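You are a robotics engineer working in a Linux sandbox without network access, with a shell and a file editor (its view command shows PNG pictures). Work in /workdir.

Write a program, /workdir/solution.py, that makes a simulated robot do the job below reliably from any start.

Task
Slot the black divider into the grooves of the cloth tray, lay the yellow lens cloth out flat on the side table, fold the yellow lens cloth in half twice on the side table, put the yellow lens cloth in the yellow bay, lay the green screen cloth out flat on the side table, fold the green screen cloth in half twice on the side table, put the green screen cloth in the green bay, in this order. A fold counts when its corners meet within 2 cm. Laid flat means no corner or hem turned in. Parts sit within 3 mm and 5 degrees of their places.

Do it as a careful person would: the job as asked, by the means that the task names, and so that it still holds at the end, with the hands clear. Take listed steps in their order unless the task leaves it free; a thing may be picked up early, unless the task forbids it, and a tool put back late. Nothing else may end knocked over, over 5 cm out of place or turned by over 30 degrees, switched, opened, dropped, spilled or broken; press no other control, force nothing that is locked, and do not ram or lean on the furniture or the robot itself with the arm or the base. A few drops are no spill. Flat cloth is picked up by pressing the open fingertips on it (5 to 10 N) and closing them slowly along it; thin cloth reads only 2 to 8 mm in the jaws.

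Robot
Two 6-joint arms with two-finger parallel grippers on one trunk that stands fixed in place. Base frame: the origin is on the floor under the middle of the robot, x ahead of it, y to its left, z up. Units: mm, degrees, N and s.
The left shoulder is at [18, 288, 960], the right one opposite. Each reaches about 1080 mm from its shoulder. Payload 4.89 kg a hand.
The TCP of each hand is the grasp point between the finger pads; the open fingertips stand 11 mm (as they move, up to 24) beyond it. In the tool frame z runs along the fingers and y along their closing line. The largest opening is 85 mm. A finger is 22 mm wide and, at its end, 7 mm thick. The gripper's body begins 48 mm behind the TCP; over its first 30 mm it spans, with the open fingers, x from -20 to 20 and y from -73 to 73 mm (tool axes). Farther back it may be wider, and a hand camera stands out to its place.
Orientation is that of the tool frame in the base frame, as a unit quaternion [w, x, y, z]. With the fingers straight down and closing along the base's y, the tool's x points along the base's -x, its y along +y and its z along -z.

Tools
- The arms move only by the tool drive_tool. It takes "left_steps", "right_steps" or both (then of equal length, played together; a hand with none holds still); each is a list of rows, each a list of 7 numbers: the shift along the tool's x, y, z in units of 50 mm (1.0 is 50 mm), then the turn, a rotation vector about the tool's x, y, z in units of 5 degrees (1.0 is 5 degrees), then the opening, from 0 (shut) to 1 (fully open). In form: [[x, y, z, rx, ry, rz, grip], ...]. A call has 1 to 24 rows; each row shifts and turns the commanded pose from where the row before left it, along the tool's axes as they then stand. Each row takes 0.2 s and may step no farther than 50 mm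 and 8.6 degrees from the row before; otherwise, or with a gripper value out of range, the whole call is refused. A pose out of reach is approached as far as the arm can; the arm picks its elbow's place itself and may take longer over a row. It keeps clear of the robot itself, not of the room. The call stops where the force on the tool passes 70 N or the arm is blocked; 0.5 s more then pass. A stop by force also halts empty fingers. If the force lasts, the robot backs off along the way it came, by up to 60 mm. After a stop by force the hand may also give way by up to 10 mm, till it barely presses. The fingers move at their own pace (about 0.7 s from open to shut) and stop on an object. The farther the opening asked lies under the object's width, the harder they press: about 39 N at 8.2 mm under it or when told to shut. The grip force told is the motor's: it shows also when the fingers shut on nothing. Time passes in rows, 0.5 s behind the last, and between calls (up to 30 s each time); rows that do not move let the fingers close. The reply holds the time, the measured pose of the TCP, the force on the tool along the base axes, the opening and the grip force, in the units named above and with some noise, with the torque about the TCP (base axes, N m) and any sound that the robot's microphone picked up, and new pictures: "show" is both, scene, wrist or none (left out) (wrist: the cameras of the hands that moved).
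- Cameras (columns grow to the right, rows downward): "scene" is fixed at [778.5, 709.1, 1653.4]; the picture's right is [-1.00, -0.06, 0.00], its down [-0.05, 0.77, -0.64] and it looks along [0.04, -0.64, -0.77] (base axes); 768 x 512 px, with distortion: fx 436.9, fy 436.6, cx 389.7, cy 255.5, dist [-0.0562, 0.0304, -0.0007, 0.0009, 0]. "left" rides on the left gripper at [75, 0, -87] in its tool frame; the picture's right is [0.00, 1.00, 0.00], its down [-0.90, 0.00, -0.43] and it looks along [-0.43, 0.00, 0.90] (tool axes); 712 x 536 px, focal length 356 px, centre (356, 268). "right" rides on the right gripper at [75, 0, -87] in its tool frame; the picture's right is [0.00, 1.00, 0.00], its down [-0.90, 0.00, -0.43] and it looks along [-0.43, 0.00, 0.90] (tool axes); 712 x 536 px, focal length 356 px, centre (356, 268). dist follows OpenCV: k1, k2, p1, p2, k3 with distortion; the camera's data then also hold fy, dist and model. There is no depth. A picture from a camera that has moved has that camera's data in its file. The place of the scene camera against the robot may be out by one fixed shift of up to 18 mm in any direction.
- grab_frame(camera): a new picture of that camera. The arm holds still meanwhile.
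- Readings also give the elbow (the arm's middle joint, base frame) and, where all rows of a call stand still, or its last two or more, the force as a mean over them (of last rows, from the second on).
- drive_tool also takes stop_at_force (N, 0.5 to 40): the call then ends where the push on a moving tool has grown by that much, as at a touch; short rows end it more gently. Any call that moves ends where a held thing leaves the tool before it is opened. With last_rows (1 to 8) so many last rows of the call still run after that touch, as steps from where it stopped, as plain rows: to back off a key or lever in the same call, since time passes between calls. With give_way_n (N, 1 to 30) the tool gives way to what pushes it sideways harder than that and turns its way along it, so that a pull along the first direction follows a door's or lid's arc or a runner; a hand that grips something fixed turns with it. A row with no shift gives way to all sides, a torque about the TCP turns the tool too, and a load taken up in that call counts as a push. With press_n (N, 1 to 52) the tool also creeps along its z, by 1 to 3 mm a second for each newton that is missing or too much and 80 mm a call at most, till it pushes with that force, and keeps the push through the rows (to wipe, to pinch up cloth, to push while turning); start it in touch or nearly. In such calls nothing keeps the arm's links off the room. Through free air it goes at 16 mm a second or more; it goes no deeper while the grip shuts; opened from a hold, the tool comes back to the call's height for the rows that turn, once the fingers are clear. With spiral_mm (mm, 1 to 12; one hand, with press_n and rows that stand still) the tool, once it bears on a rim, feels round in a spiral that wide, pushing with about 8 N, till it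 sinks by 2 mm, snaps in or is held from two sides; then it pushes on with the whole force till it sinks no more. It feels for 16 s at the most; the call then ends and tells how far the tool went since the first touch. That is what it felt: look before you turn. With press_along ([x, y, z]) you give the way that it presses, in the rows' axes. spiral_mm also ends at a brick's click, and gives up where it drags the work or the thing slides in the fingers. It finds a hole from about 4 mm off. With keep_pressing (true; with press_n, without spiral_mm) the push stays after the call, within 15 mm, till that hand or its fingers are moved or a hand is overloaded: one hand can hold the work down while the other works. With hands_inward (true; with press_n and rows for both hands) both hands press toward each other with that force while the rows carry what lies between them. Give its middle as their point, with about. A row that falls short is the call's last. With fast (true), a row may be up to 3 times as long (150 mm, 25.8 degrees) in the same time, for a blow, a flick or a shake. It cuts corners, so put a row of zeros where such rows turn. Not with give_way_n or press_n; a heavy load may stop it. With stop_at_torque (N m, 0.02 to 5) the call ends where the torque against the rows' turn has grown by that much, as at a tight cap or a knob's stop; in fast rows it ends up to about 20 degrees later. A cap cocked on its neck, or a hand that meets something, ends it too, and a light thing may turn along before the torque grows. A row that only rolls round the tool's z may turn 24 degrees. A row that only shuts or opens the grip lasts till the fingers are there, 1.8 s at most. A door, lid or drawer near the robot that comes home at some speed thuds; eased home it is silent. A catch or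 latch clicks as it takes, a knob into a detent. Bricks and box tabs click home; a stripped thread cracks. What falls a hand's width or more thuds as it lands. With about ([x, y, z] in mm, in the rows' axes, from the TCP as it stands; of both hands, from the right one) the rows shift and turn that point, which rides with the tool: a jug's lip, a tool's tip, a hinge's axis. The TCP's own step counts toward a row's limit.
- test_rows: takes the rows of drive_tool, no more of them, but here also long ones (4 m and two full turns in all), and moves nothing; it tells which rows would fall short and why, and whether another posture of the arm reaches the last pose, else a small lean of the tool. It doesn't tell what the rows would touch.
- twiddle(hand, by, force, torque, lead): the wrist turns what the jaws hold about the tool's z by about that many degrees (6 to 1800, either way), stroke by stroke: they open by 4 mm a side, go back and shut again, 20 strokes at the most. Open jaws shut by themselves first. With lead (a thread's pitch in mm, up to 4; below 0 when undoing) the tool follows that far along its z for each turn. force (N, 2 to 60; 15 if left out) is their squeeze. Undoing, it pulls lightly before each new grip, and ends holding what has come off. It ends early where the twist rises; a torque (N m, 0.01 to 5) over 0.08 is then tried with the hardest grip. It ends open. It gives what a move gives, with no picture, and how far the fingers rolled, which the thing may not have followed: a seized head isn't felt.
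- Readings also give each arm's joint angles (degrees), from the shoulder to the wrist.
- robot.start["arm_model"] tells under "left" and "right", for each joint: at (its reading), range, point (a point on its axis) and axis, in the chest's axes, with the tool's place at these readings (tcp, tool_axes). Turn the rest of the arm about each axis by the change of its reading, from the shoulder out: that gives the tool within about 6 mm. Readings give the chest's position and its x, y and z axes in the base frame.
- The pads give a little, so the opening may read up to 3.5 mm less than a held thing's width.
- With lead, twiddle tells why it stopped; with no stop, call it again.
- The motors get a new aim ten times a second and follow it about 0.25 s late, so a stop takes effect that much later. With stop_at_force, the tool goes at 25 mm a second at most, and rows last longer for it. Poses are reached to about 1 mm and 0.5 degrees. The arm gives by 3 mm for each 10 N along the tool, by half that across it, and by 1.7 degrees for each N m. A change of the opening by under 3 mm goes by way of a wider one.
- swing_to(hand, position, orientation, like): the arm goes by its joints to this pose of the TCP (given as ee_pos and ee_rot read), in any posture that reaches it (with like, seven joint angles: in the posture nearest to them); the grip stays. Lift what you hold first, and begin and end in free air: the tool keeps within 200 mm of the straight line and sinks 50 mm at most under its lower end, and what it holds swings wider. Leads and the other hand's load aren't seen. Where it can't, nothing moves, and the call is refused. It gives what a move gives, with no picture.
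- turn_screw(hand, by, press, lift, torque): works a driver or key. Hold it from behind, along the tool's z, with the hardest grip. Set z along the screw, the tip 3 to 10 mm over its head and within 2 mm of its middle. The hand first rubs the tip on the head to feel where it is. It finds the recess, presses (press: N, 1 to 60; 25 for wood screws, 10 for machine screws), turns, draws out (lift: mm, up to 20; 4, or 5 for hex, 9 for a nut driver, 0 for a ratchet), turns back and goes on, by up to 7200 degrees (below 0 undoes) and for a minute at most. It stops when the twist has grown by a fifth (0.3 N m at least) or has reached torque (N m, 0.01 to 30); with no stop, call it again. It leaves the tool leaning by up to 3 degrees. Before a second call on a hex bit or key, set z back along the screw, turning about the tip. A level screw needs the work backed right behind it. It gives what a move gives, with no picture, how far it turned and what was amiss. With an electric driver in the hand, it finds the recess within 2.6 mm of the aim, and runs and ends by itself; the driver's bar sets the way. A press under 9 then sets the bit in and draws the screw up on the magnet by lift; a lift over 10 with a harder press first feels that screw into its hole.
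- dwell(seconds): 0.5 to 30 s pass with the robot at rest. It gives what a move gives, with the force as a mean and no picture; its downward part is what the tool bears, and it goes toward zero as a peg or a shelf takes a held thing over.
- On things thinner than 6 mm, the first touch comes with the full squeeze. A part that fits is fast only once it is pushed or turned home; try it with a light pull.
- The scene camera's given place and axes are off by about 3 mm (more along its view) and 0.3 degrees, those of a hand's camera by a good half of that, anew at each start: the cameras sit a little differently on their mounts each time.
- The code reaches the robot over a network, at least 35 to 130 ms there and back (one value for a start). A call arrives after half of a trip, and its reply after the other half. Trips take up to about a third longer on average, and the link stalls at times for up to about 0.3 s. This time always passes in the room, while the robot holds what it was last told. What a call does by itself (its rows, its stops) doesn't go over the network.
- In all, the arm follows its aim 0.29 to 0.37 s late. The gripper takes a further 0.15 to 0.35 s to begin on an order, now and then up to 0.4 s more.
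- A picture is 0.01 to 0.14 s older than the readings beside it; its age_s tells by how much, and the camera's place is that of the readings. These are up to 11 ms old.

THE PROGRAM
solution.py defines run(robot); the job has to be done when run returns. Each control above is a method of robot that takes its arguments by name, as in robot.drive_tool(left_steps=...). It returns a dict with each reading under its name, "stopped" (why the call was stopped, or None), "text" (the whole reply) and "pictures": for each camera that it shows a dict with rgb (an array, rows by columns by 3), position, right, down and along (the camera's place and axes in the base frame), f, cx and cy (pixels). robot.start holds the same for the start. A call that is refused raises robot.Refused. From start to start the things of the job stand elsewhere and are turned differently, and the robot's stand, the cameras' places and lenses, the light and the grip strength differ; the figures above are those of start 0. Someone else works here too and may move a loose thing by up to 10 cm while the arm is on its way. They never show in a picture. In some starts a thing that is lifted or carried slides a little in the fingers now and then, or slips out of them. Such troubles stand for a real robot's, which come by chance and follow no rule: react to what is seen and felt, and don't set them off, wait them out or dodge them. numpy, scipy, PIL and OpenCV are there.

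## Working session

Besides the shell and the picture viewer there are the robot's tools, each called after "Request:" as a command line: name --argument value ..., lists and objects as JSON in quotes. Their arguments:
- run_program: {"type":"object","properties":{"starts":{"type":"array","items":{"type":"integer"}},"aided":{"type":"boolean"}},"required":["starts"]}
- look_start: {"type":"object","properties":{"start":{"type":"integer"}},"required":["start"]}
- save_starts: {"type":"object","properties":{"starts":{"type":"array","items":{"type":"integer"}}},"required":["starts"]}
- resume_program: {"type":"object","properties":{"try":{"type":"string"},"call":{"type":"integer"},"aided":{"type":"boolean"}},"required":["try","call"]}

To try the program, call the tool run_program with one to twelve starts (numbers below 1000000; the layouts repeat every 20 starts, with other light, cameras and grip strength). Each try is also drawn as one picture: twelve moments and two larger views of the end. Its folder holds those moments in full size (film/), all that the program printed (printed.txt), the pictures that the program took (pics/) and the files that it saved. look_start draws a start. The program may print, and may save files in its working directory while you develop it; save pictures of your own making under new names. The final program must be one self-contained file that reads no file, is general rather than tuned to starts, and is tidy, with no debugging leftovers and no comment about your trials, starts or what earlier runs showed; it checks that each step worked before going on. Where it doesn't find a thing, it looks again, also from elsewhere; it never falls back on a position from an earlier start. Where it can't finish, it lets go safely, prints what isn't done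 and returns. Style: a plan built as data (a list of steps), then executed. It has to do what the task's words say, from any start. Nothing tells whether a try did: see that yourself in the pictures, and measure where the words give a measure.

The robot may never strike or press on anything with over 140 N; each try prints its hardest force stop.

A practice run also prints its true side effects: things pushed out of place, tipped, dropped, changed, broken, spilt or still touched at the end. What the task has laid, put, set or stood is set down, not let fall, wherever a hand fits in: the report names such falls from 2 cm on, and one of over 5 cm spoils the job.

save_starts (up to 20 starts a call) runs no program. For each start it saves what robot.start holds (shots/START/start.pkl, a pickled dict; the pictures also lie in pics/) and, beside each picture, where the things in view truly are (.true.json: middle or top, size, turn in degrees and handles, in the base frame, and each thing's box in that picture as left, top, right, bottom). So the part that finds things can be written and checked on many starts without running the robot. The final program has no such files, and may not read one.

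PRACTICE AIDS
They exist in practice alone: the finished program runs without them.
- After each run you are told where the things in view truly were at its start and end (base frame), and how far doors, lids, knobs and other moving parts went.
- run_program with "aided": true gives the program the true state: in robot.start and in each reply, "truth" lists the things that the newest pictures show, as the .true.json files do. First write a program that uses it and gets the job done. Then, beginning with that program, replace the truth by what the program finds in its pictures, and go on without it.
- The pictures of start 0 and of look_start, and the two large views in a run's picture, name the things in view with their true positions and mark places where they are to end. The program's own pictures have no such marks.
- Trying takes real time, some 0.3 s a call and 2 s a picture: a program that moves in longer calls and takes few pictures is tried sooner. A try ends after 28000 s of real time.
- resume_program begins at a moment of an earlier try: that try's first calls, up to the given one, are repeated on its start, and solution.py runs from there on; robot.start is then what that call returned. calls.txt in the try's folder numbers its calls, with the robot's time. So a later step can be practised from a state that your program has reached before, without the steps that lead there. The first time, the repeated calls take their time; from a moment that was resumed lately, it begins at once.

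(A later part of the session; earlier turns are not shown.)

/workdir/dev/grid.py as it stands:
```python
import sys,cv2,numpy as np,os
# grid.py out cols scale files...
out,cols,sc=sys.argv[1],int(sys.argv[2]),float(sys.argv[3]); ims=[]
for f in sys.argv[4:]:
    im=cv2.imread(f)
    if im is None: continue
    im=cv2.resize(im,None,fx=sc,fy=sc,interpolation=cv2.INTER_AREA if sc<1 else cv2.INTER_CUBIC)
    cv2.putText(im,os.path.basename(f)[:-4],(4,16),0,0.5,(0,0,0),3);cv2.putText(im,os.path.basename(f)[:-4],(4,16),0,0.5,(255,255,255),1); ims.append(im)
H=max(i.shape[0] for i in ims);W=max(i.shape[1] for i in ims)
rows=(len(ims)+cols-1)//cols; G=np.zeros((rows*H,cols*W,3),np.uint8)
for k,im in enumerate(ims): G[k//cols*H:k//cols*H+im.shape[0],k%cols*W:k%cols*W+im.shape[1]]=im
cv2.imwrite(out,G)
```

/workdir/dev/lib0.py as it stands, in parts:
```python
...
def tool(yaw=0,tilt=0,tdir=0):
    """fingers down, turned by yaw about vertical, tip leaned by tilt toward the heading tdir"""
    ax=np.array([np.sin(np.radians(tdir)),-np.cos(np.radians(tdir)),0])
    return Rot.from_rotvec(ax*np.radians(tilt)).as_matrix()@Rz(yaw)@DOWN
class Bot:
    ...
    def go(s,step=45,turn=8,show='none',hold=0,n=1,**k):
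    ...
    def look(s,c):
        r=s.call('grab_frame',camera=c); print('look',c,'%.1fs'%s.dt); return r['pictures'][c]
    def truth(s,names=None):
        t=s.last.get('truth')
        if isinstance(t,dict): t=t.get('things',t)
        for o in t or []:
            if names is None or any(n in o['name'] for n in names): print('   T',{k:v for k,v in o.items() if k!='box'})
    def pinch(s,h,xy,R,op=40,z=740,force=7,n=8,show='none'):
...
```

View /workdir/dev/g.png

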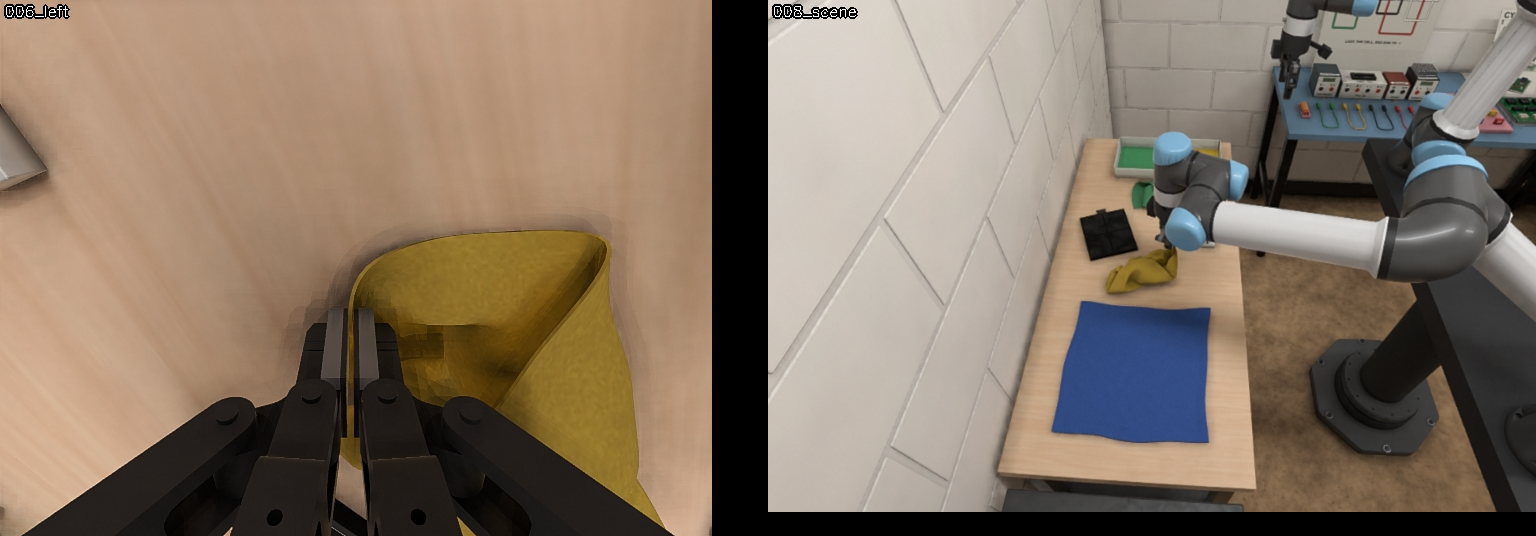

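```bash
cd /workdir; P=runs/003_start0/pics; python3 dev/grid.py dev/g.png 2 1 $P/004_left.png $P/008_left.png $P/009_left.png $P/009_scene.png $P/010_right.png $P/010_scene.png
```

```text
(no output)
```

View /workdir/dev/g.png

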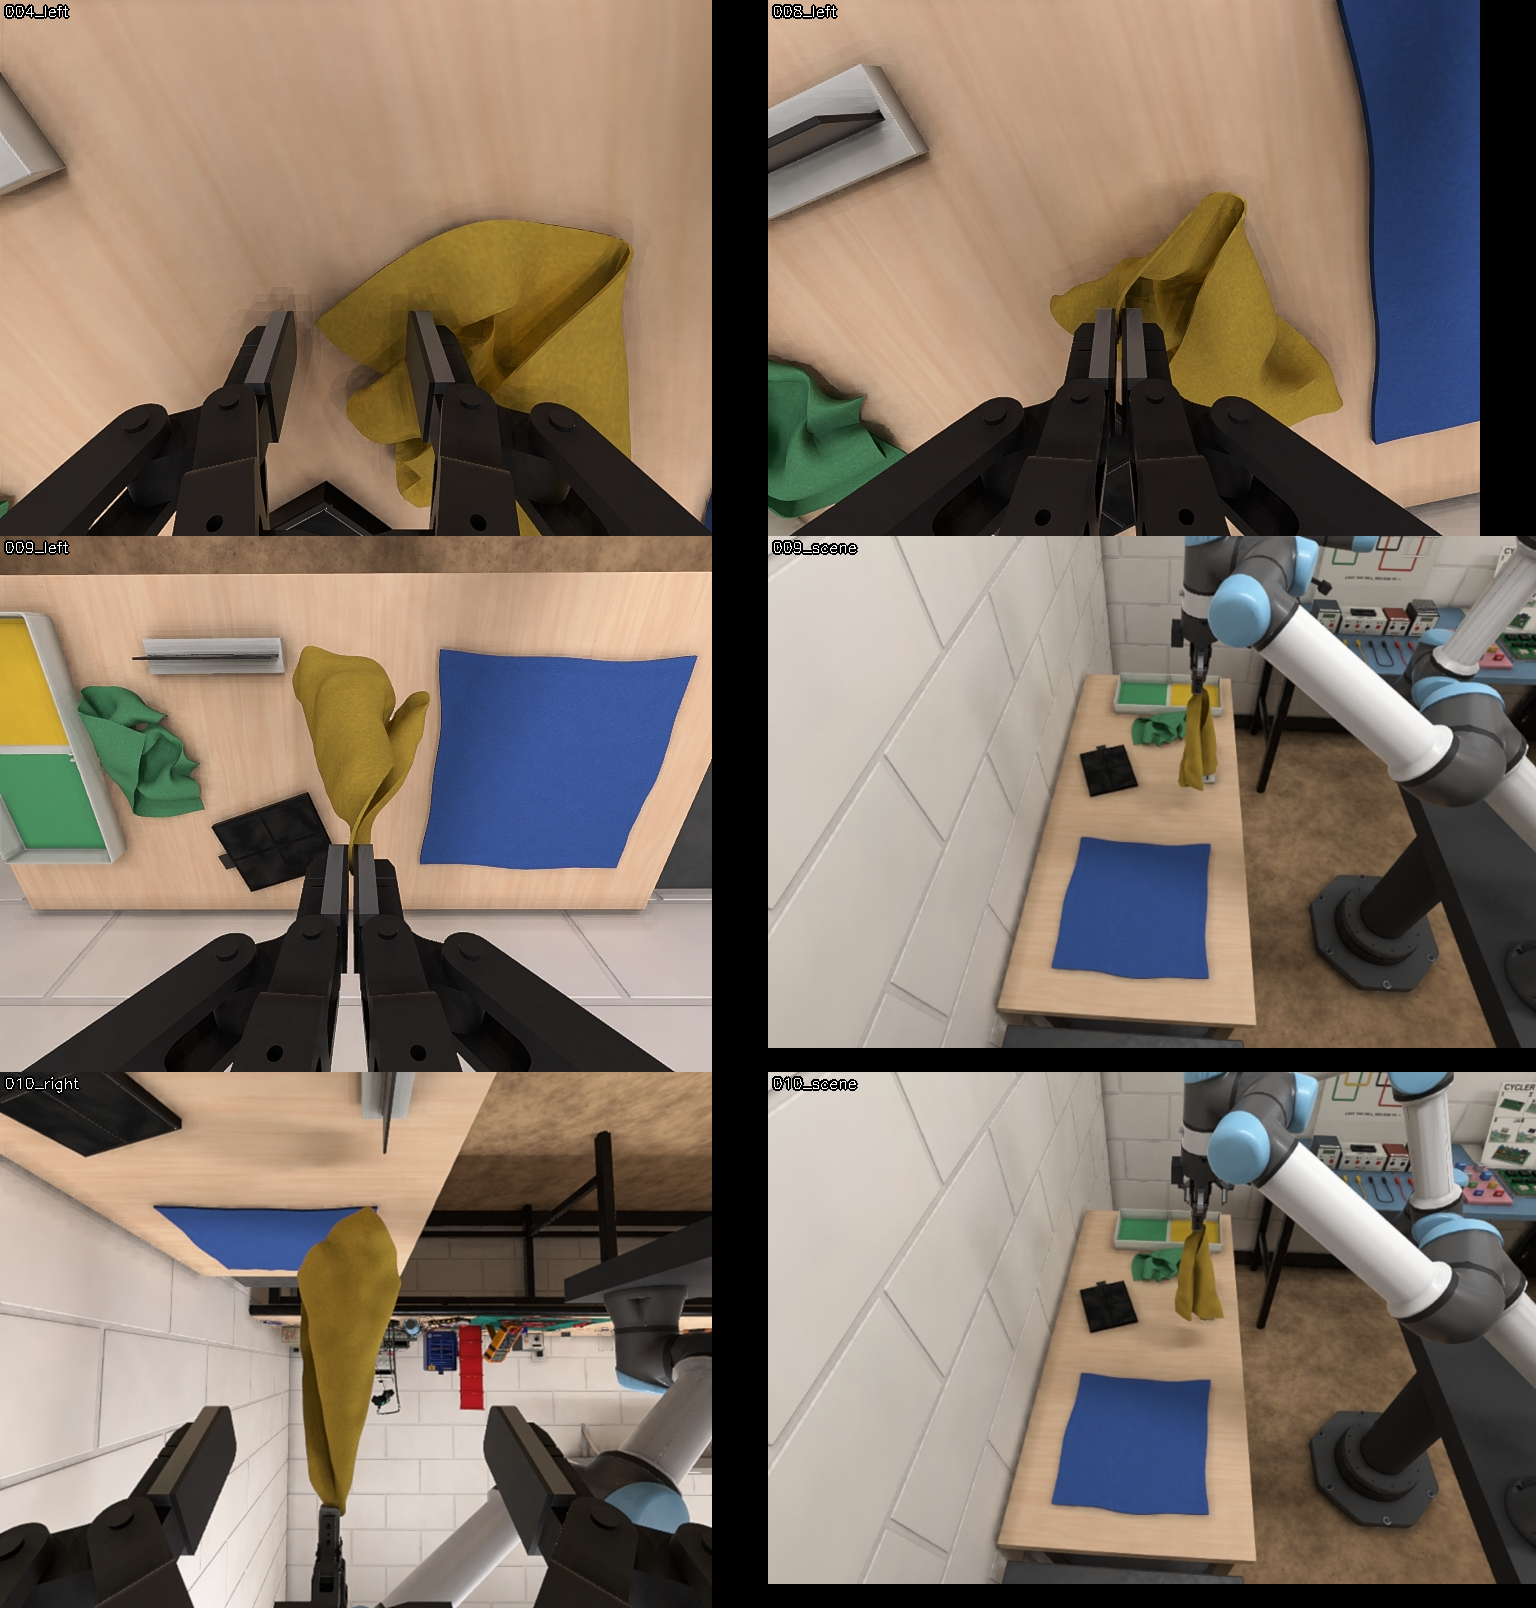

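```bash
cd /workdir; which gcc g++ cc clang; python3 -m pip list 2>/dev/null; cat dev/lib0.py > solution.py; cat >> solution.py <<'E'

def run(robot):
    b=Bot(robot)
    b.go(right=([740,-200,930],tool(90,70,90)))
    for a in (0,45,90,135):
        b.go(left=(None,tool(a)),turn=6,hold=5); b.look('right'); b.look('left')
    b.go(left=(None,tool(0)),right=([700,-300,1000],tool()))
    b.go(left=([820,-100,1075],tool(0)),step=25)
    b.go(left=([800,0,960],tool(0)),step=15)
    b.go(left=([780,170,790],tool(0)),step=15,show='wrist')
    b.go(right=([760,-100,950],tool(30)),show='both'); b.truth(['yellow l'])
E
```

```text
which: no gcc in (/usr/local/sbin:/usr/local/bin:/usr/sbin:/usr/bin:/sbin:/bin)
which: no g++ in (/usr/local/sbin:/usr/local/bin:/usr/sbin:/usr/bin:/sbin:/bin)
which: no cc in (/usr/local/sbin:/usr/local/bin:/usr/sbin:/usr/bin:/sbin:/bin)
which: no clang in (/usr/local/sbin:/usr/local/bin:/usr/sbin:/usr/bin:/sbin:/bin)
```

Request:
resume_program --try "003_start0" --call 8 --aided true

```text
start 0: the program ran to its end; ended at 52 s after 18 calls; force stops 0; side effects: lens cloth is still touched; picture: runs/004_start0/film.png
truly, at the start (base frame, mm): black divider middle [698.0, -177.0, 767.0], turned -90.0 degrees; yellow lens cloth middle [875.0, 17.0, 759.0]; side table top [860.0, -35.0, 740.0], turned 0.0 degrees; yellow bay top [734.0, -455.0, 744.0], turned -90.0 degrees; green screen cloth middle [827.0, -300.0, 757.0]; green bay top [905.0, -455.0, 744.0], turned -90.0 degrees; divider stand middle [698.0, -176.0, 747.0], turned -90.0 degrees; cloth tray middle [820.0, -455.0, 760.0], turned -90.0 degrees
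truly, at the end (base frame, mm): black divider middle [698.0, -177.0, 767.0], turned -90.0 degrees; yellow lens cloth middle [751.0, 40.0, 757.0]; side table top [860.0, -35.0, 740.0], turned 0.0 degrees; green screen cloth middle [827.0, -300.0, 757.0]; green bay top [905.0, -455.0, 744.0], turned -90.0 degrees; microfibre cloth middle [861.0, 271.0, 743.0]; divider stand middle [698.0, -176.0, 747.0], turned -90.0 degrees; new carbon filter middle [981.0, -136.0, 745.0], turned 20.0 degrees; cloth tray middle [820.0, -455.0, 760.0], turned -90.0 degrees
go 4.3s clock 23.4 ('right', [739.6, -199.3, 930.2], [-0.7, -0.4, 0.1], 85.4)
go 5.9s clock 25.3 ('left', [748.5, 0.0, 1149.0], [0.7, -0.3, 0.0], 1.6)
look right 1.6s
look left 1.6s
go 9.8s clock 28.8 ('left', [747.7, 1.1, 1148.4], [-0.3, 0.8, -1.0], 1.6)
look right 2.0s
look left 1.8s
go 7.9s clock 32.4 ('left', [747.5, 1.1, 1148.6], [0.8, 0.8, -0.9], 1.6)
look right 1.7s
look left 1.5s
go 10.5s clock 36.8 ('left', [747.7, 1.0, 1148.0], [-0.4, -0.1, -0.8], 1.6)
look right 1.9s
look left 1.5s
go 9.7s clock 41.1 ('left', [747.9, 0.7, 1148.8], [0.6, 0.2, 0.2], 1.6) ('right', [699.5, -300.0, 1000.2], [0.6, 0.4, 1.1], 85.4)
go 1.9s clock 42.1 ('left', [748.0, 0.7, 1148.6], [-0.7, 0.1, 0.1], 1.6)
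go 8.9s clock 45.7 ('left', [800.0, 0.0, 960.5], [-0.5, 0.0, -0.6], 1.6)
go 14.4s clock 49.8 ('left', [780.5, 171.8, 790.2], [0.0, 0.0, 0.2], 1.6)
go 11.9s clock 52.4 ('right', [758.8, -101.1, 949.9], [-0.3, -0.3, 0.0], 85.4)
   T {'name': 'yellow lens cloth', 'centre': [751.0, 40.0, 757.0], 'corners': [[766.0, 180.0, 763.0], [690.0, -55.0, 755.0], [765.0, -61.0, 757.0], [795.0, 173.0, 756.0]], 'top_z': 789.0}
```

```bash
cd /workdir; P=runs/004_start0/pics; ls $P/*.png | xargs -n1 basename | tr '\n' ' '; python3 dev/grid.py dev/g.png 4 0.6 $(ls $P/*.png | tail -n 12)
```

```text
012_right.png 012_scene.png 015_right.png 016_left.png 019_right.png 020_left.png 022_right.png 023_left.png 026_right.png 027_left.png 032_left.png 034_right.png 034_scene.png 
```

View /workdir/dev/g.png

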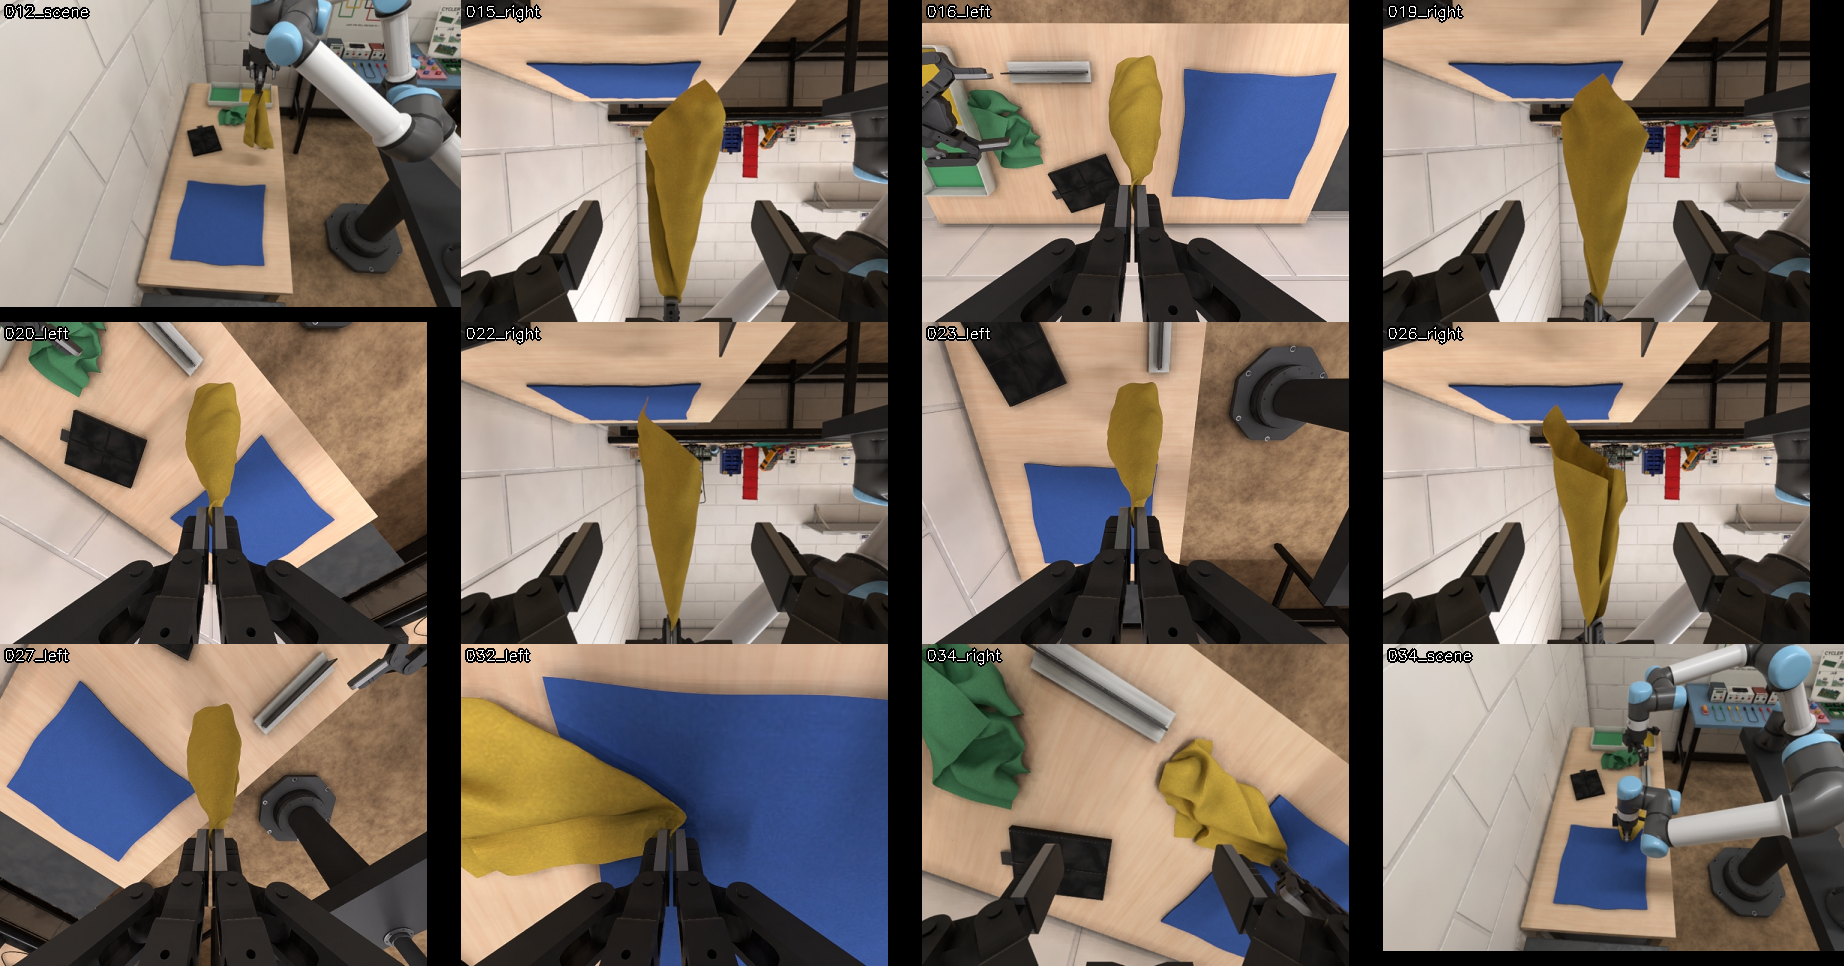

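```bash
cd /workdir; cat > dev/vis.py <<'E'
import json,cv2,numpy as np
def load(f):
    c=json.load(open(f[:-4]+'.json')); c={k:(np.array(v) if isinstance(v,list) else v) for k,v in c.items()}
    c['rgb']=cv2.imread(f)[:,:,::-1].copy(); return c
def project(c,P):
    d=np.asarray(P,float)-c['position']; z=d@c['along']; x=d@c['right']/z; y=d@c['down']/z
    if 'dist' in c:
        k1,k2,p1,p2,k3=c['dist']; r2=x*x+y*y; k=1+k1*r2+k2*r2**2+k3*r2**3
        x,y=x*k+2*p1*x*y+p2*(r2+2*x*x), y*k+p1*(r2+2*y*y)+2*p2*x*y
    return np.stack([c['f']*x+c['cx'],c.get('fy',c['f'])*y+c['cy']],-1),z
def ray(c,uv):
    u,v=uv; return c['along']+c['right']*(u-c['cx'])/c['f']+c['down']*(v-c['cy'])/c['f']
def onplane(c,uv,z):
    r=ray(c,uv); return c['position']+r*(z-c['position'][2])/r[2]
def top(c,z=741,xr=(600,1100),yr=(-560,480),s=1.0,grid=True):
    # picture: up = +x, left = +y
    xs=xr[1]-np.arange(int((xr[1]-xr[0])*s))/s; ys=yr[1]-np.arange(int((yr[1]-yr[0])*s))/s
    X,Y=np.meshgrid(xs,ys,indexing='ij'); uv,d=project(c,np.stack([X,Y,np.full_like(X,z)],-1)); uv[d<=1]=-1
    im=cv2.remap(c['rgb'],uv[...,0].astype('f4'),uv[...,1].astype('f4'),cv2.INTER_CUBIC)[:,:,::-1].copy()
    if grid:
        for x in range(int(np.ceil(xr[0]/50)*50),xr[1],50):
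            for y in range(int(np.ceil(yr[0]/50)*50),yr[1],50): cv2.circle(im,(int((yr[1]-y)*s),int((xr[1]-x)*s)),1,(0,0,255),-1)
            cv2.putText(im,str(x),(2,int((xr[1]-x)*s)),0,0.4,(255,0,255),1)
        for y in range(int(np.ceil(yr[0]/100)*100),yr[1],100): cv2.putText(im,str(y),(int((yr[1]-y)*s)-10,im.shape[0]-4),0,0.4,(255,0,255),1)
    return im
E
cd dev; python3 -c "
from vis import *
a=top(load('../runs/003_start0/pics/009_left.png'),s=1.4)
b=top(load('../runs/002_start0/pics/002_right.png'),xr=(650,1100),yr=(-450,0),s=1.6)
c=top(load('../runs/002_start0/pics/002_left.png'),xr=(650,1100),yr=(-250,200),s=1.6)
g=np.hstack([b,c]); g=np.pad(g,((0,0),(0,a.shape[1]-g.shape[1]),(0,0)))
cv2.imwrite('g.png',np.vstack([a,g]))"
```

```text
(no output)
```

View /workdir/dev/g.png

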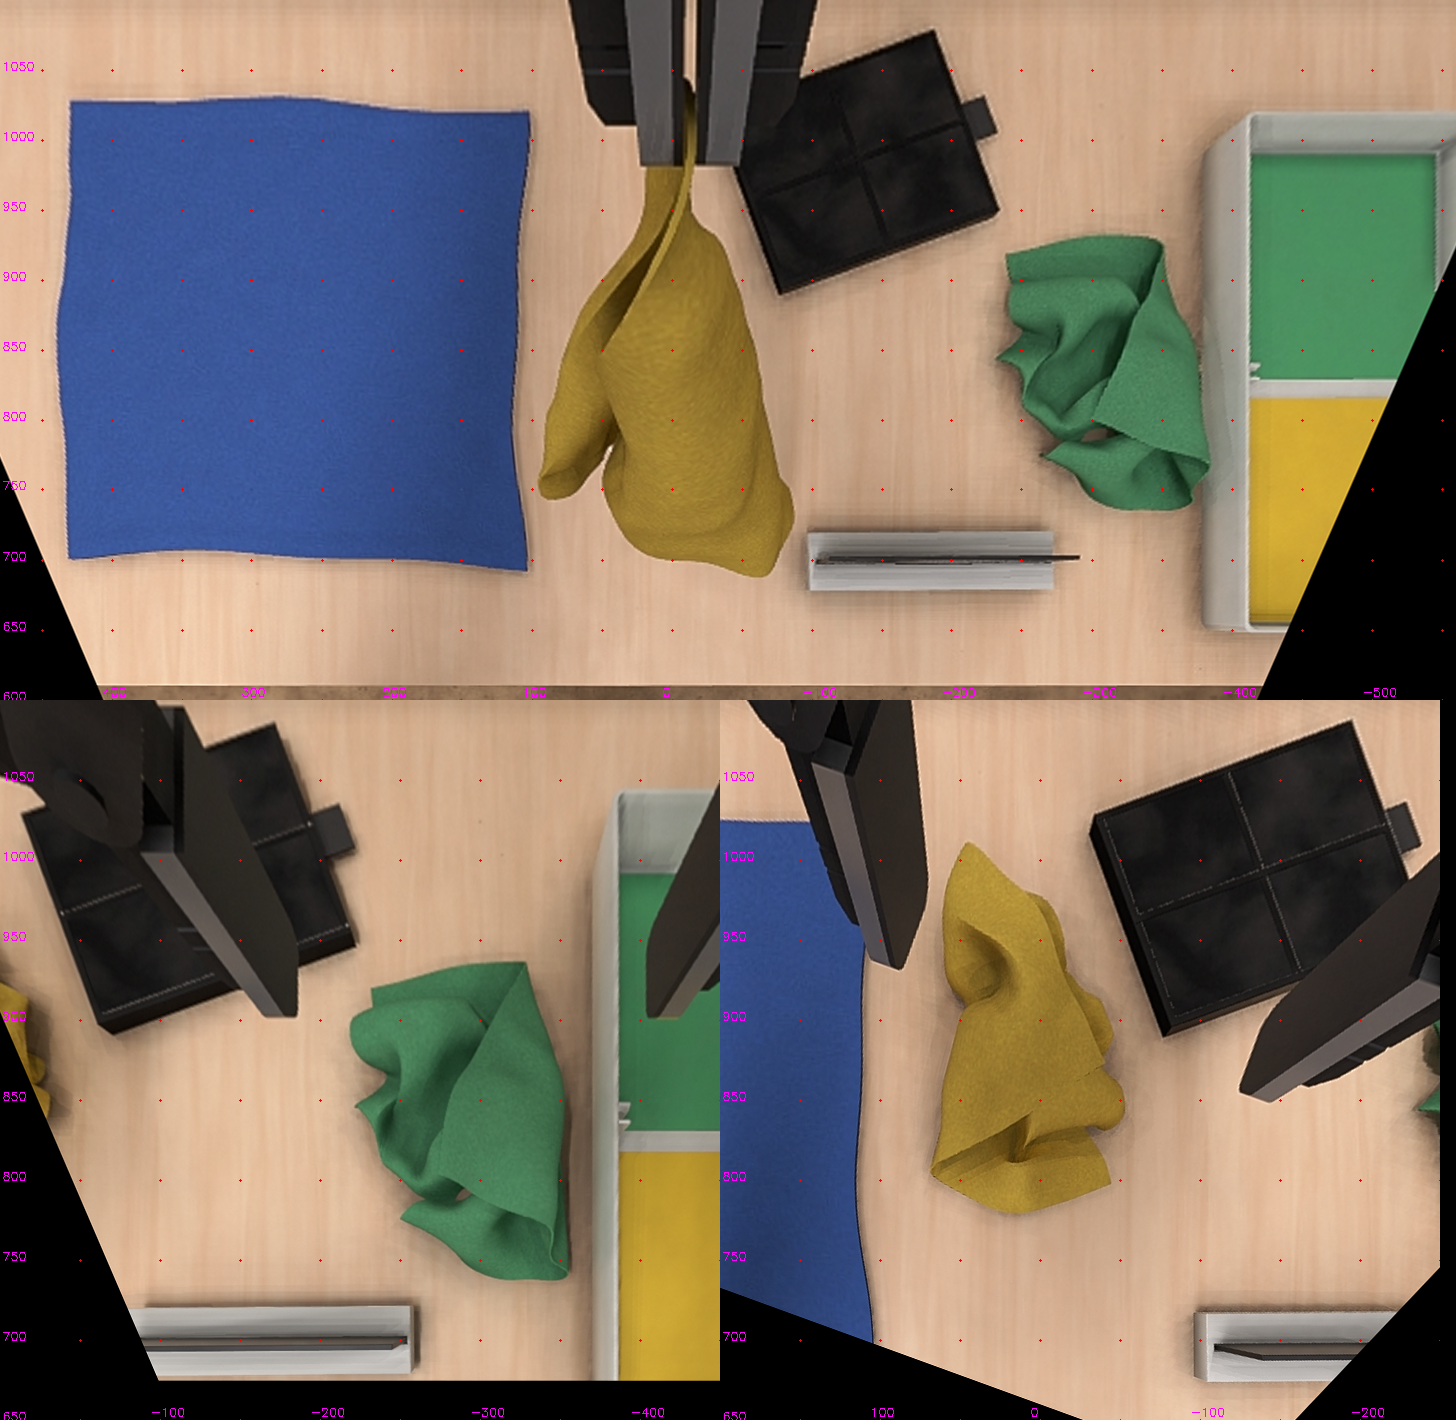

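```bash
cd /workdir; cat >> dev/lib0.py <<'E'
    def thing(s,name):
        for o in s.last.get('truth') or []:
            if o['name']==name: return o
E
cat dev/lib0.py > solution.py; cat >> solution.py <<'E'

def run(robot):
    b=Bot(robot); print('T0',time.time())
    d=b.thing('black divider'); st=b.thing('divider stand'); x,y,_=d['centre']; R=tool(d['yaw']+180)
    if x>690:
        b.go(right=([x,y,880],R,0.4),show='wrist')
        b.go(right=([x,y,792],R),step=25,hold=1)
        b.go(right=([x,y,792],R),show='wrist')
        b.go(right=(None,None,0),hold=2)
        b.go(right=([x,y,860],R),step=20,show='wrist')
        R=tool(90)
        b.go(right=([820,-455,850],R),hold=1)
        b.go(right=([820,-455,835],R),hold=1,show='wrist'); b.truth(['divider'])
        r=b.go(right=([820,-455,788],R),step=5,stop_at_force=6,show='wrist'); print(r['text']); b.truth(['divider'])
        b.go(right=(None,None,0.3),hold=1)
        b.go(right=([820,-455,900],R),show='wrist'); b.truth(['divider'])
        x,y,_=st['centre']; R=tool(st['yaw'])
        b.go(right=([650,-450,1000],tool(90),1),left=([x,y,850],R,0.8))
        b.go(left=([x,y,765],R),step=25,hold=1,show='wrist')
        b.go(left=(None,None,0.35),hold=2)
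        r=b.go(left=([x,y,800],R),step=7,stop_at_force=10,show='wrist'); b.truth(['stand'])
        if not r['stopped']:
            b.go(left=([x,y,850],R))
            b.go(left=([650,330,850],tool(-90)))
            b.go(left=([650,330,785],None))
            b.go(left=([650,330,760],None),step=5,stop_at_force=5)
            b.go(left=(None,None,0.8),hold=1)
            b.go(left=([650,330,950],None),show='both'); b.truth(['stand'])
    else:
        R=tool(-50)
        b.go(right=([780,-265,900],R),show='wrist')
        b.pinch('right',(765,-262),R,show='wrist')
        b.go(right=([780,-265,950],None),step=25)
        b.go(right=([750,-50,1200],tool()),step=25,hold=4,show='both'); b.truth(['green s'])
        b.go(left=([720,200,950],tool(-90,70,-90)),show='both'); b.truth(['green s'])
    print('T1',time.time())
E
```

```text
(no output)
```

Request:
run_program --starts '[0,1]' --aided true

```text
start 0: the program ran to its end; ended at 38 s after 20 calls; force stops 0; side effects: none; picture: runs/005_start0/film.png
truly, at the start (base frame, mm): black divider middle [698.0, -177.0, 767.0], turned -90.0 degrees; yellow lens cloth middle [875.0, 17.0, 759.0]; side table top [860.0, -35.0, 740.0], turned 0.0 degrees; yellow bay top [734.0, -455.0, 744.0], turned -90.0 degrees; green screen cloth middle [827.0, -300.0, 757.0]; green bay top [905.0, -455.0, 744.0], turned -90.0 degrees; divider stand middle [698.0, -176.0, 747.0], turned -90.0 degrees; cloth tray middle [820.0, -455.0, 760.0], turned -90.0 degrees
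truly, at the end (base frame, mm): black divider middle [820.0, -456.0, 767.0], turned -90.0 degrees; yellow lens cloth middle [875.0, 17.0, 759.0]; side table top [860.0, -35.0, 740.0], turned 0.0 degrees; yellow bay top [734.0, -455.0, 744.0], turned -90.0 degrees; green screen cloth middle [827.0, -300.0, 757.0]; green bay top [905.0, -455.0, 744.0], turned -90.0 degrees; divider stand middle [649.0, 329.0, 747.0], turned -90.0 degrees; microfibre cloth middle [861.0, 271.0, 743.0]; cloth tray middle [820.0, -455.0, 760.0], turned -90.0 degrees
_force: 33.7
right_joint angles: [-12.7, 48.2, 0.0, 74.0, 122.4, 90.1, -102.6]
right_elbow: [371.7, -481.3, 1244.8]
right joints allow a turn about the tool's z of: [270.0, -70.0]
chest position: [-0.0, 0.0, 960.0]
chest axes: [[1.0, 0.0, 0.0], [0.0, 1.0, 0.0], [0.0, 0.0, 1.0]]
stopped in row 10 (right hand): the force on the tool changed by as much as was asked; the commanded pose now lies on the row's line, as far along as the tool got
   T {'name': 'black divider', 'centre': [820.0, -456.0, 767.0], 'size': [160.0, 3.0, 46.0], 'yaw': -90.0, 'tilt': 0, 'foot_top_z': [744.0, 790.0]}
   T {'name': 'divider stand', 'centre': [698.0, -176.0, 747.0], 'size': [168.0, 40.0, 14.0], 'yaw': -90.0, 'tilt': 0, 'foot_top_z': [740.0, 754.0]}
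go 1.6s clock 17.1 ('right', [819.9, -455.2, 792.3], [0.4, 0.1, -0.7], 26.3)
go 3.2s clock 18.5 ('right', [820.4, -455.0, 900.5], [-0.3, 0.7, 0.1], 26.3)
   T {'name': 'black divider', 'centre': [820.0, -456.0, 767.0], 'size': [160.0, 3.0, 46.0], 'yaw': -90.0, 'tilt': 0, 'foot_top_z': [744.0, 790.0]}
   T {'name': 'divider stand', 'centre': [698.0, -176.0, 747.0], 'size': [168.0, 40.0, 14.0], 'yaw': -90.0, 'tilt': 0, 'foot_top_z': [740.0, 754.0]}
go 3.1s clock 21.8 ('left', [697.1, -177.0, 849.6], [0.0, -0.8, -0.1], 68.2) ('right', [650.7, -451.5, 999.9], [0.3, -0.8, -1.0], 85.4)
go 2.7s clock 23.5 ('left', [698.7, -175.1, 765.6], [0.4, 0.3, -0.5], 68.2)
go 2.7s clock 25.6 ('left', [698.8, -175.0, 765.9], [0.1, 0.1, 2.0], 40.1)
go 4.0s clock 27.7 ('left', [698.7, -176.3, 799.6], [-0.2, -0.1, -1.1], 40.1)
   T {'name': 'divider stand', 'centre': [699.0, -177.0, 781.0], 'size': [168.0, 40.0, 14.0], 'yaw': -90.0, 'tilt': 0, 'foot_top_z': [774.0, 788.0]}
go 1.6s clock 28.8 ('left', [696.4, -175.3, 849.5], [0.2, -0.7, -1.1], 40.1)
go 4.7s clock 31.9 ('left', [653.7, 329.9, 848.9], [-0.5, -0.1, -1.3], 40.1)
go 1.1s clock 33.0 ('left', [649.2, 329.2, 785.7], [-0.7, -0.2, 0.2], 40.1)
  stopped: stopped in row 6 (left hand): the force on the tool changed by as much as was asked; the commanded pose now lies on the row's line, as far along as the tool got
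go 2.4s clock 35.0 ('left', [649.4, 330.4, 765.7], [0.1, 0.7, 1.5], 40.1)
go 2.2s clock 36.5 ('left', [649.4, 330.4, 765.8], [-0.3, 1.2, 0.8], 68.0)
go 3.8s clock 38.2 ('left', [650.0, 329.6, 949.4], [-1.4, 1.1, 0.6], 68.0)
   T {'name': 'divider stand', 'centre': [649.0, 329.0, 747.0], 'size': [168.0, 40.0, 14.0], 'yaw': -90.0, 'tilt': 0, 'foot_top_z': [740.0, 754.0]}
T1 1797867659.5248075

start 1: the program ran to its end; ended at 22 s after 8 calls; force stops 0; side effects: screen cloth is still touched; picture: runs/005_start1/film.png
truly, at the start (base frame, mm): black divider middle [661.0, -270.0, 767.0], turned -90.0 degrees; yellow lens cloth middle [875.0, 17.0, 759.0]; side table top [860.0, -35.0, 740.0], turned 0.0 degrees; yellow bay top [734.0, -455.0, 744.0], turned -90.0 degrees; green screen cloth middle [827.0, -300.0, 757.0]; green bay top [905.0, -455.0, 744.0], turned -90.0 degrees; divider stand middle [661.0, -269.0, 747.0], turned -90.0 degrees; cloth tray middle [820.0, -455.0, 760.0], turned -90.0 degrees
truly, at the end (base frame, mm): black divider middle [661.0, -270.0, 767.0], turned -90.0 degrees; yellow lens cloth middle [875.0, 17.0, 759.0]; yellow bay top [734.0, -455.0, 744.0], turned -90.0 degrees; green screen cloth middle [770.0, -60.0, 1021.0]; green bay top [905.0, -455.0, 744.0], turned -90.0 degrees; microfibre cloth middle [861.0, 271.0, 743.0]
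T0 1797867605.5108693
go 4.2s clock 3.0 ('right', [779.7, -266.0, 899.9], [0.0, -0.2, 0.4], 85.1)
go 2.3s clock 5.7 ('right', [763.9, -260.0, 822.4], [0.7, -1.1, -0.1], 40.6)
go 4.1s clock 6.7 ('right', [765.0, -263.7, 771.5], [0.1, 0.3, 0.3], 40.6)
press 4.7s 8.4 [765.1, -263.9, 764.1] [-1.3, -0.3, 7.8] 40.9
close 14.6s 12.9 [764.8, -264.3, 766.2] [-0.1, -0.5, 7.1] 9.6 32.9
go 8.3s clock 15.2 ('right', [780.1, -262.2, 945.7], [-0.5, -0.5, 0.7], 9.6)
go 12.1s clock 18.7 ('right', [750.4, -58.6, 1190.5], [0.2, 0.5, 0.1], 9.6)
   T {'name': 'green screen cloth', 'centre': [768.0, -58.0, 1021.0], 'corners': [[742.0, -17.0, 967.0], [729.0, -90.0, 982.0], [833.0, -117.0, 917.0], [815.0, -41.0, 925.0]], 'top_z': 1176.0}
go 9.1s clock 22.3 ('left', [718.4, 199.5, 949.6], [0.4, 0.1, -0.1], 85.0)
   T {'name': 'green screen cloth', 'centre': [770.0, -60.0, 1021.0], 'corners': [[749.0, -17.0, 967.0], [730.0, -87.0, 982.0], [832.0, -127.0, 919.0], [825.0, -61.0, 917.0]], 'top_z': 1176.0}
T1 1797867664.9292033
```

```bash
cd /workdir; ls runs; for d in $(ls -d runs/* | tail -n 2); do echo $d; cat $d/printed.txt | cut -c1-260; done
```

```text
002_start0
003_start0
004_start0
005_start0
005_start1
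runs/005_start0
T0 1797867601.8159692
go 4.5s clock 3.1 ('right', [696.9, -176.9, 880.2], [0.4, 0.4, 0.2], 34.5)
go 1.5s clock 4.9 ('right', [699.2, -177.7, 791.3], [-0.2, -0.6, -0.1], 34.5)
go 2.3s clock 5.8 ('right', [698.1, -177.0, 792.5], [-0.5, 0.5, -0.8], 34.5)
go 2.3s clock 7.8 ('right', [698.2, -177.0, 792.4], [-0.1, -1.1, -0.5], 2.7)
go 3.5s clock 9.3 ('right', [697.7, -176.6, 859.6], [0.9, 0.2, 0.3], 2.7)
go 2.5s clock 11.6 ('right', [821.6, -454.6, 849.7], [-0.2, -0.1, -0.2], 2.7)
go 3.5s clock 12.7 ('right', [819.2, -454.7, 834.9], [0.3, 0.1, -0.6], 2.7)
   T {'name': 'black divider', 'centre': [819.0, -455.0, 810.0], 'size': [160.0, 3.0, 46.0], 'yaw': -90.0, 'tilt': 0, 'foot_top_z': [786.0, 833.0]}
   T {'name': 'divider stand', 'centre': [698.0, -176.0, 747.0], 'size': [168.0, 40.0, 14.0], 'yaw': -90.0, 'tilt': 0, 'foot_top_z': [740.0, 754.0]}
  stopped: stopped in row 10 (right hand): the force on the tool changed by as much as was asked; the commanded pose now lies on the row's line, as far along as the tool got
go 4.6s clock 15.6 ('right', [820.0, -455.2, 792.3], [-0.7, 0.4, 0.2], 2.7)
clock: 15.6
left_ee_pos: [546.2, 126.2, 1076.6]
left_ee_rot: [0.0, 0.0, 1.0, 0.0]
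left_force: [0.2, 0.0, -0.6]
left_ft_torque: [0.02, -0.01, 0.03]
left_finger_gap: 85.2
left_gripper_force: 0.0
left_joint angles: [17.5, 8.8, 0.0, 90.2, 99.1, 90.0, 17.5]
left_elbow: [118.5, 394.5, 1380.6]
right_ee_pos: [820.0, -455.2, 792.3]
right_ee_rot: [-0.001, -0.706, 0.708, -0.002]
right_force: [-0.7, 0.4, 0.2]
right_ft_torque: [-0.04, -0.01, 0.04]
right_finger_gap: 2.7
right_gripper_force: 33.7
right_joint angles: [-12.7, 48.2, 0.0, 74.0, 122.4, 90.1, -102.6]
right_elbow: [371.7, -481.3, 1244.8]
right joints allow a turn about the tool's z of: [270.0, -70.0]
chest position: [-0.0, 0.0, 960.0]
chest axes: [[1.0, 0.0, 0.0], [0.0, 1.0, 0.0], [0.0, 0.0, 1.0]]
stopped in row 10 (right hand): the force on the tool changed by as much as was asked; the commanded pose now lies on the row's line, as far along as the tool got
   T {'name': 'black divider', 'centre': [820.0, -456.0, 767.0], 'size': [160.0, 3.0, 46.0], 'yaw': -90.0, 'tilt': 0, 'foot_top_z': [744.0, 790.0]}
   T {'name': 'divider stand', 'centre': [698.0, -176.0, 747.0], 'size': [168.0, 40.0, 14.0], 'yaw': -90.0, 'tilt': 0, 'foot_top_z': [740.0, 754.0]}
go 1.6s clock 17.1 ('right', [819.9, -455.2, 792.3], [0.4, 0.1, -0.7], 26.3)
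go 3.2s clock 18.5 ('right', [820.4, -455.0, 900.5], [-0.3, 0.7, 0.1], 26.3)
   T {'name': 'black divider', 'centre': [820.0, -456.0, 767.0], 'size': [160.0, 3.0, 46.0], 'yaw': -90.0, 'tilt': 0, 'foot_top_z': [744.0, 790.0]}
   T {'name': 'divider stand', 'centre': [698.0, -176.0, 747.0], 'size': [168.0, 40.0, 14.0], 'yaw': -90.0, 'tilt': 0, 'foot_top_z': [740.0, 754.0]}
go 3.1s clock 21.8 ('left', [697.1, -177.0, 849.6], [0.0, -0.8, -0.1], 68.2) ('right', [650.7, -451.5, 999.9], [0.3, -0.8, -1.0], 85.4)
go 2.7s clock 23.5 ('left', [698.7, -175.1, 765.6], [0.4, 0.3, -0.5], 68.2)
go 2.7s clock 25.6 ('left', [698.8, -175.0, 765.9], [0.1, 0.1, 2.0], 40.1)
go 4.0s clock 27.7 ('left', [698.7, -176.3, 799.6], [-0.2, -0.1, -1.1], 40.1)
   T {'name': 'divider stand', 'centre': [699.0, -177.0, 781.0], 'size': [168.0, 40.0, 14.0], 'yaw': -90.0, 'tilt': 0, 'foot_top_z': [774.0, 788.0]}
go 1.6s clock 28.8 ('left', [696.4, -175.3, 849.5], [0.2, -0.7, -1.1], 40.1)
go 4.7s clock 31.9 ('left', [653.7, 329.9, 848.9], [-0.5, -0.1, -1.3], 40.1)
go 1.1s clock 33.0 ('left', [649.2, 329.2, 785.7], [-0.7, -0.2, 0.2], 40.1)
  stopped: stopped in row 6 (left hand): the force on the tool changed by as much as was asked; the commanded pose now lies on the row's line, as far along as the tool got
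go 2.4s clock 35.0 ('left', [649.4, 330.4, 765.7], [0.1, 0.7, 1.5], 40.1)
go 2.2s clock 36.5 ('left', [649.4, 330.4, 765.8], [-0.3, 1.2, 0.8], 68.0)
go 3.8s clock 38.2 ('left', [650.0, 329.6, 949.4], [-1.4, 1.1, 0.6], 68.0)
   T {'name': 'divider stand', 'centre': [649.0, 329.0, 747.0], 'size': [168.0, 40.0, 14.0], 'yaw': -90.0, 'tilt': 0, 'foot_top_z': [740.0, 754.0]}
T1 1797867659.5248075
runs/005_start1
T0 1797867605.5108693
go 4.2s clock 3.0 ('right', [779.7, -266.0, 899.9], [0.0, -0.2, 0.4], 85.1)
go 2.3s clock 5.7 ('right', [763.9, -260.0, 822.4], [0.7, -1.1, -0.1], 40.6)
go 4.1s clock 6.7 ('right', [765.0, -263.7, 771.5], [0.1, 0.3, 0.3], 40.6)
press 4.7s 8.4 [765.1, -263.9, 764.1] [-1.3, -0.3, 7.8] 40.9
close 14.6s 12.9 [764.8, -264.3, 766.2] [-0.1, -0.5, 7.1] 9.6 32.9
go 8.3s clock 15.2 ('right', [780.1, -262.2, 945.7], [-0.5, -0.5, 0.7], 9.6)
go 12.1s clock 18.7 ('right', [750.4, -58.6, 1190.5], [0.2, 0.5, 0.1], 9.6)
   T {'name': 'green screen cloth', 'centre': [768.0, -58.0, 1021.0], 'corners': [[742.0, -17.0, 967.0], [729.0, -90.0, 982.0], [833.0, -117.0, 917.0], [815.0, -41.0, 925.0]], 'top_z': 1176.0}
go 9.1s clock 22.3 ('left', [718.4, 199.5, 949.6], [0.4, 0.1, -0.1], 85.0)
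   T {'name': 'green screen cloth', 'centre': [770.0, -60.0, 1021.0], 'corners': [[749.0, -17.0, 967.0], [730.0, -87.0, 982.0], [832.0, -127.0, 919.0], [825.0, -61.0, 917.0]], 'top_z': 1176.0}
T1 1797867664.9292033
```

```bash
cd /workdir; A=runs/005_start0/pics; B=runs/005_start1/pics; ls $A/*.png $B/*.png| xargs -n1 basename | tr '\n' ' '; python3 dev/grid.py dev/g.png 3 0.8 $(ls $A/*right.png | tail -n +2 | head -6) $(ls $B/*right.png | tail -n +3 | head -2) $(ls $B/*left.png | tail -n 1)
```

```text
000_left.png 000_right.png 000_scene.png 001_right.png 003_right.png 006_right.png 009_right.png 010_right.png 013_right.png 015_left.png 018_left.png 026_left.png 026_scene.png 000_left.png 000_right.png 000_scene.png 001_right.png 004_right.png 006_right.png 009_right.png 009_scene.png 010_left.png 010_scene.png 
```

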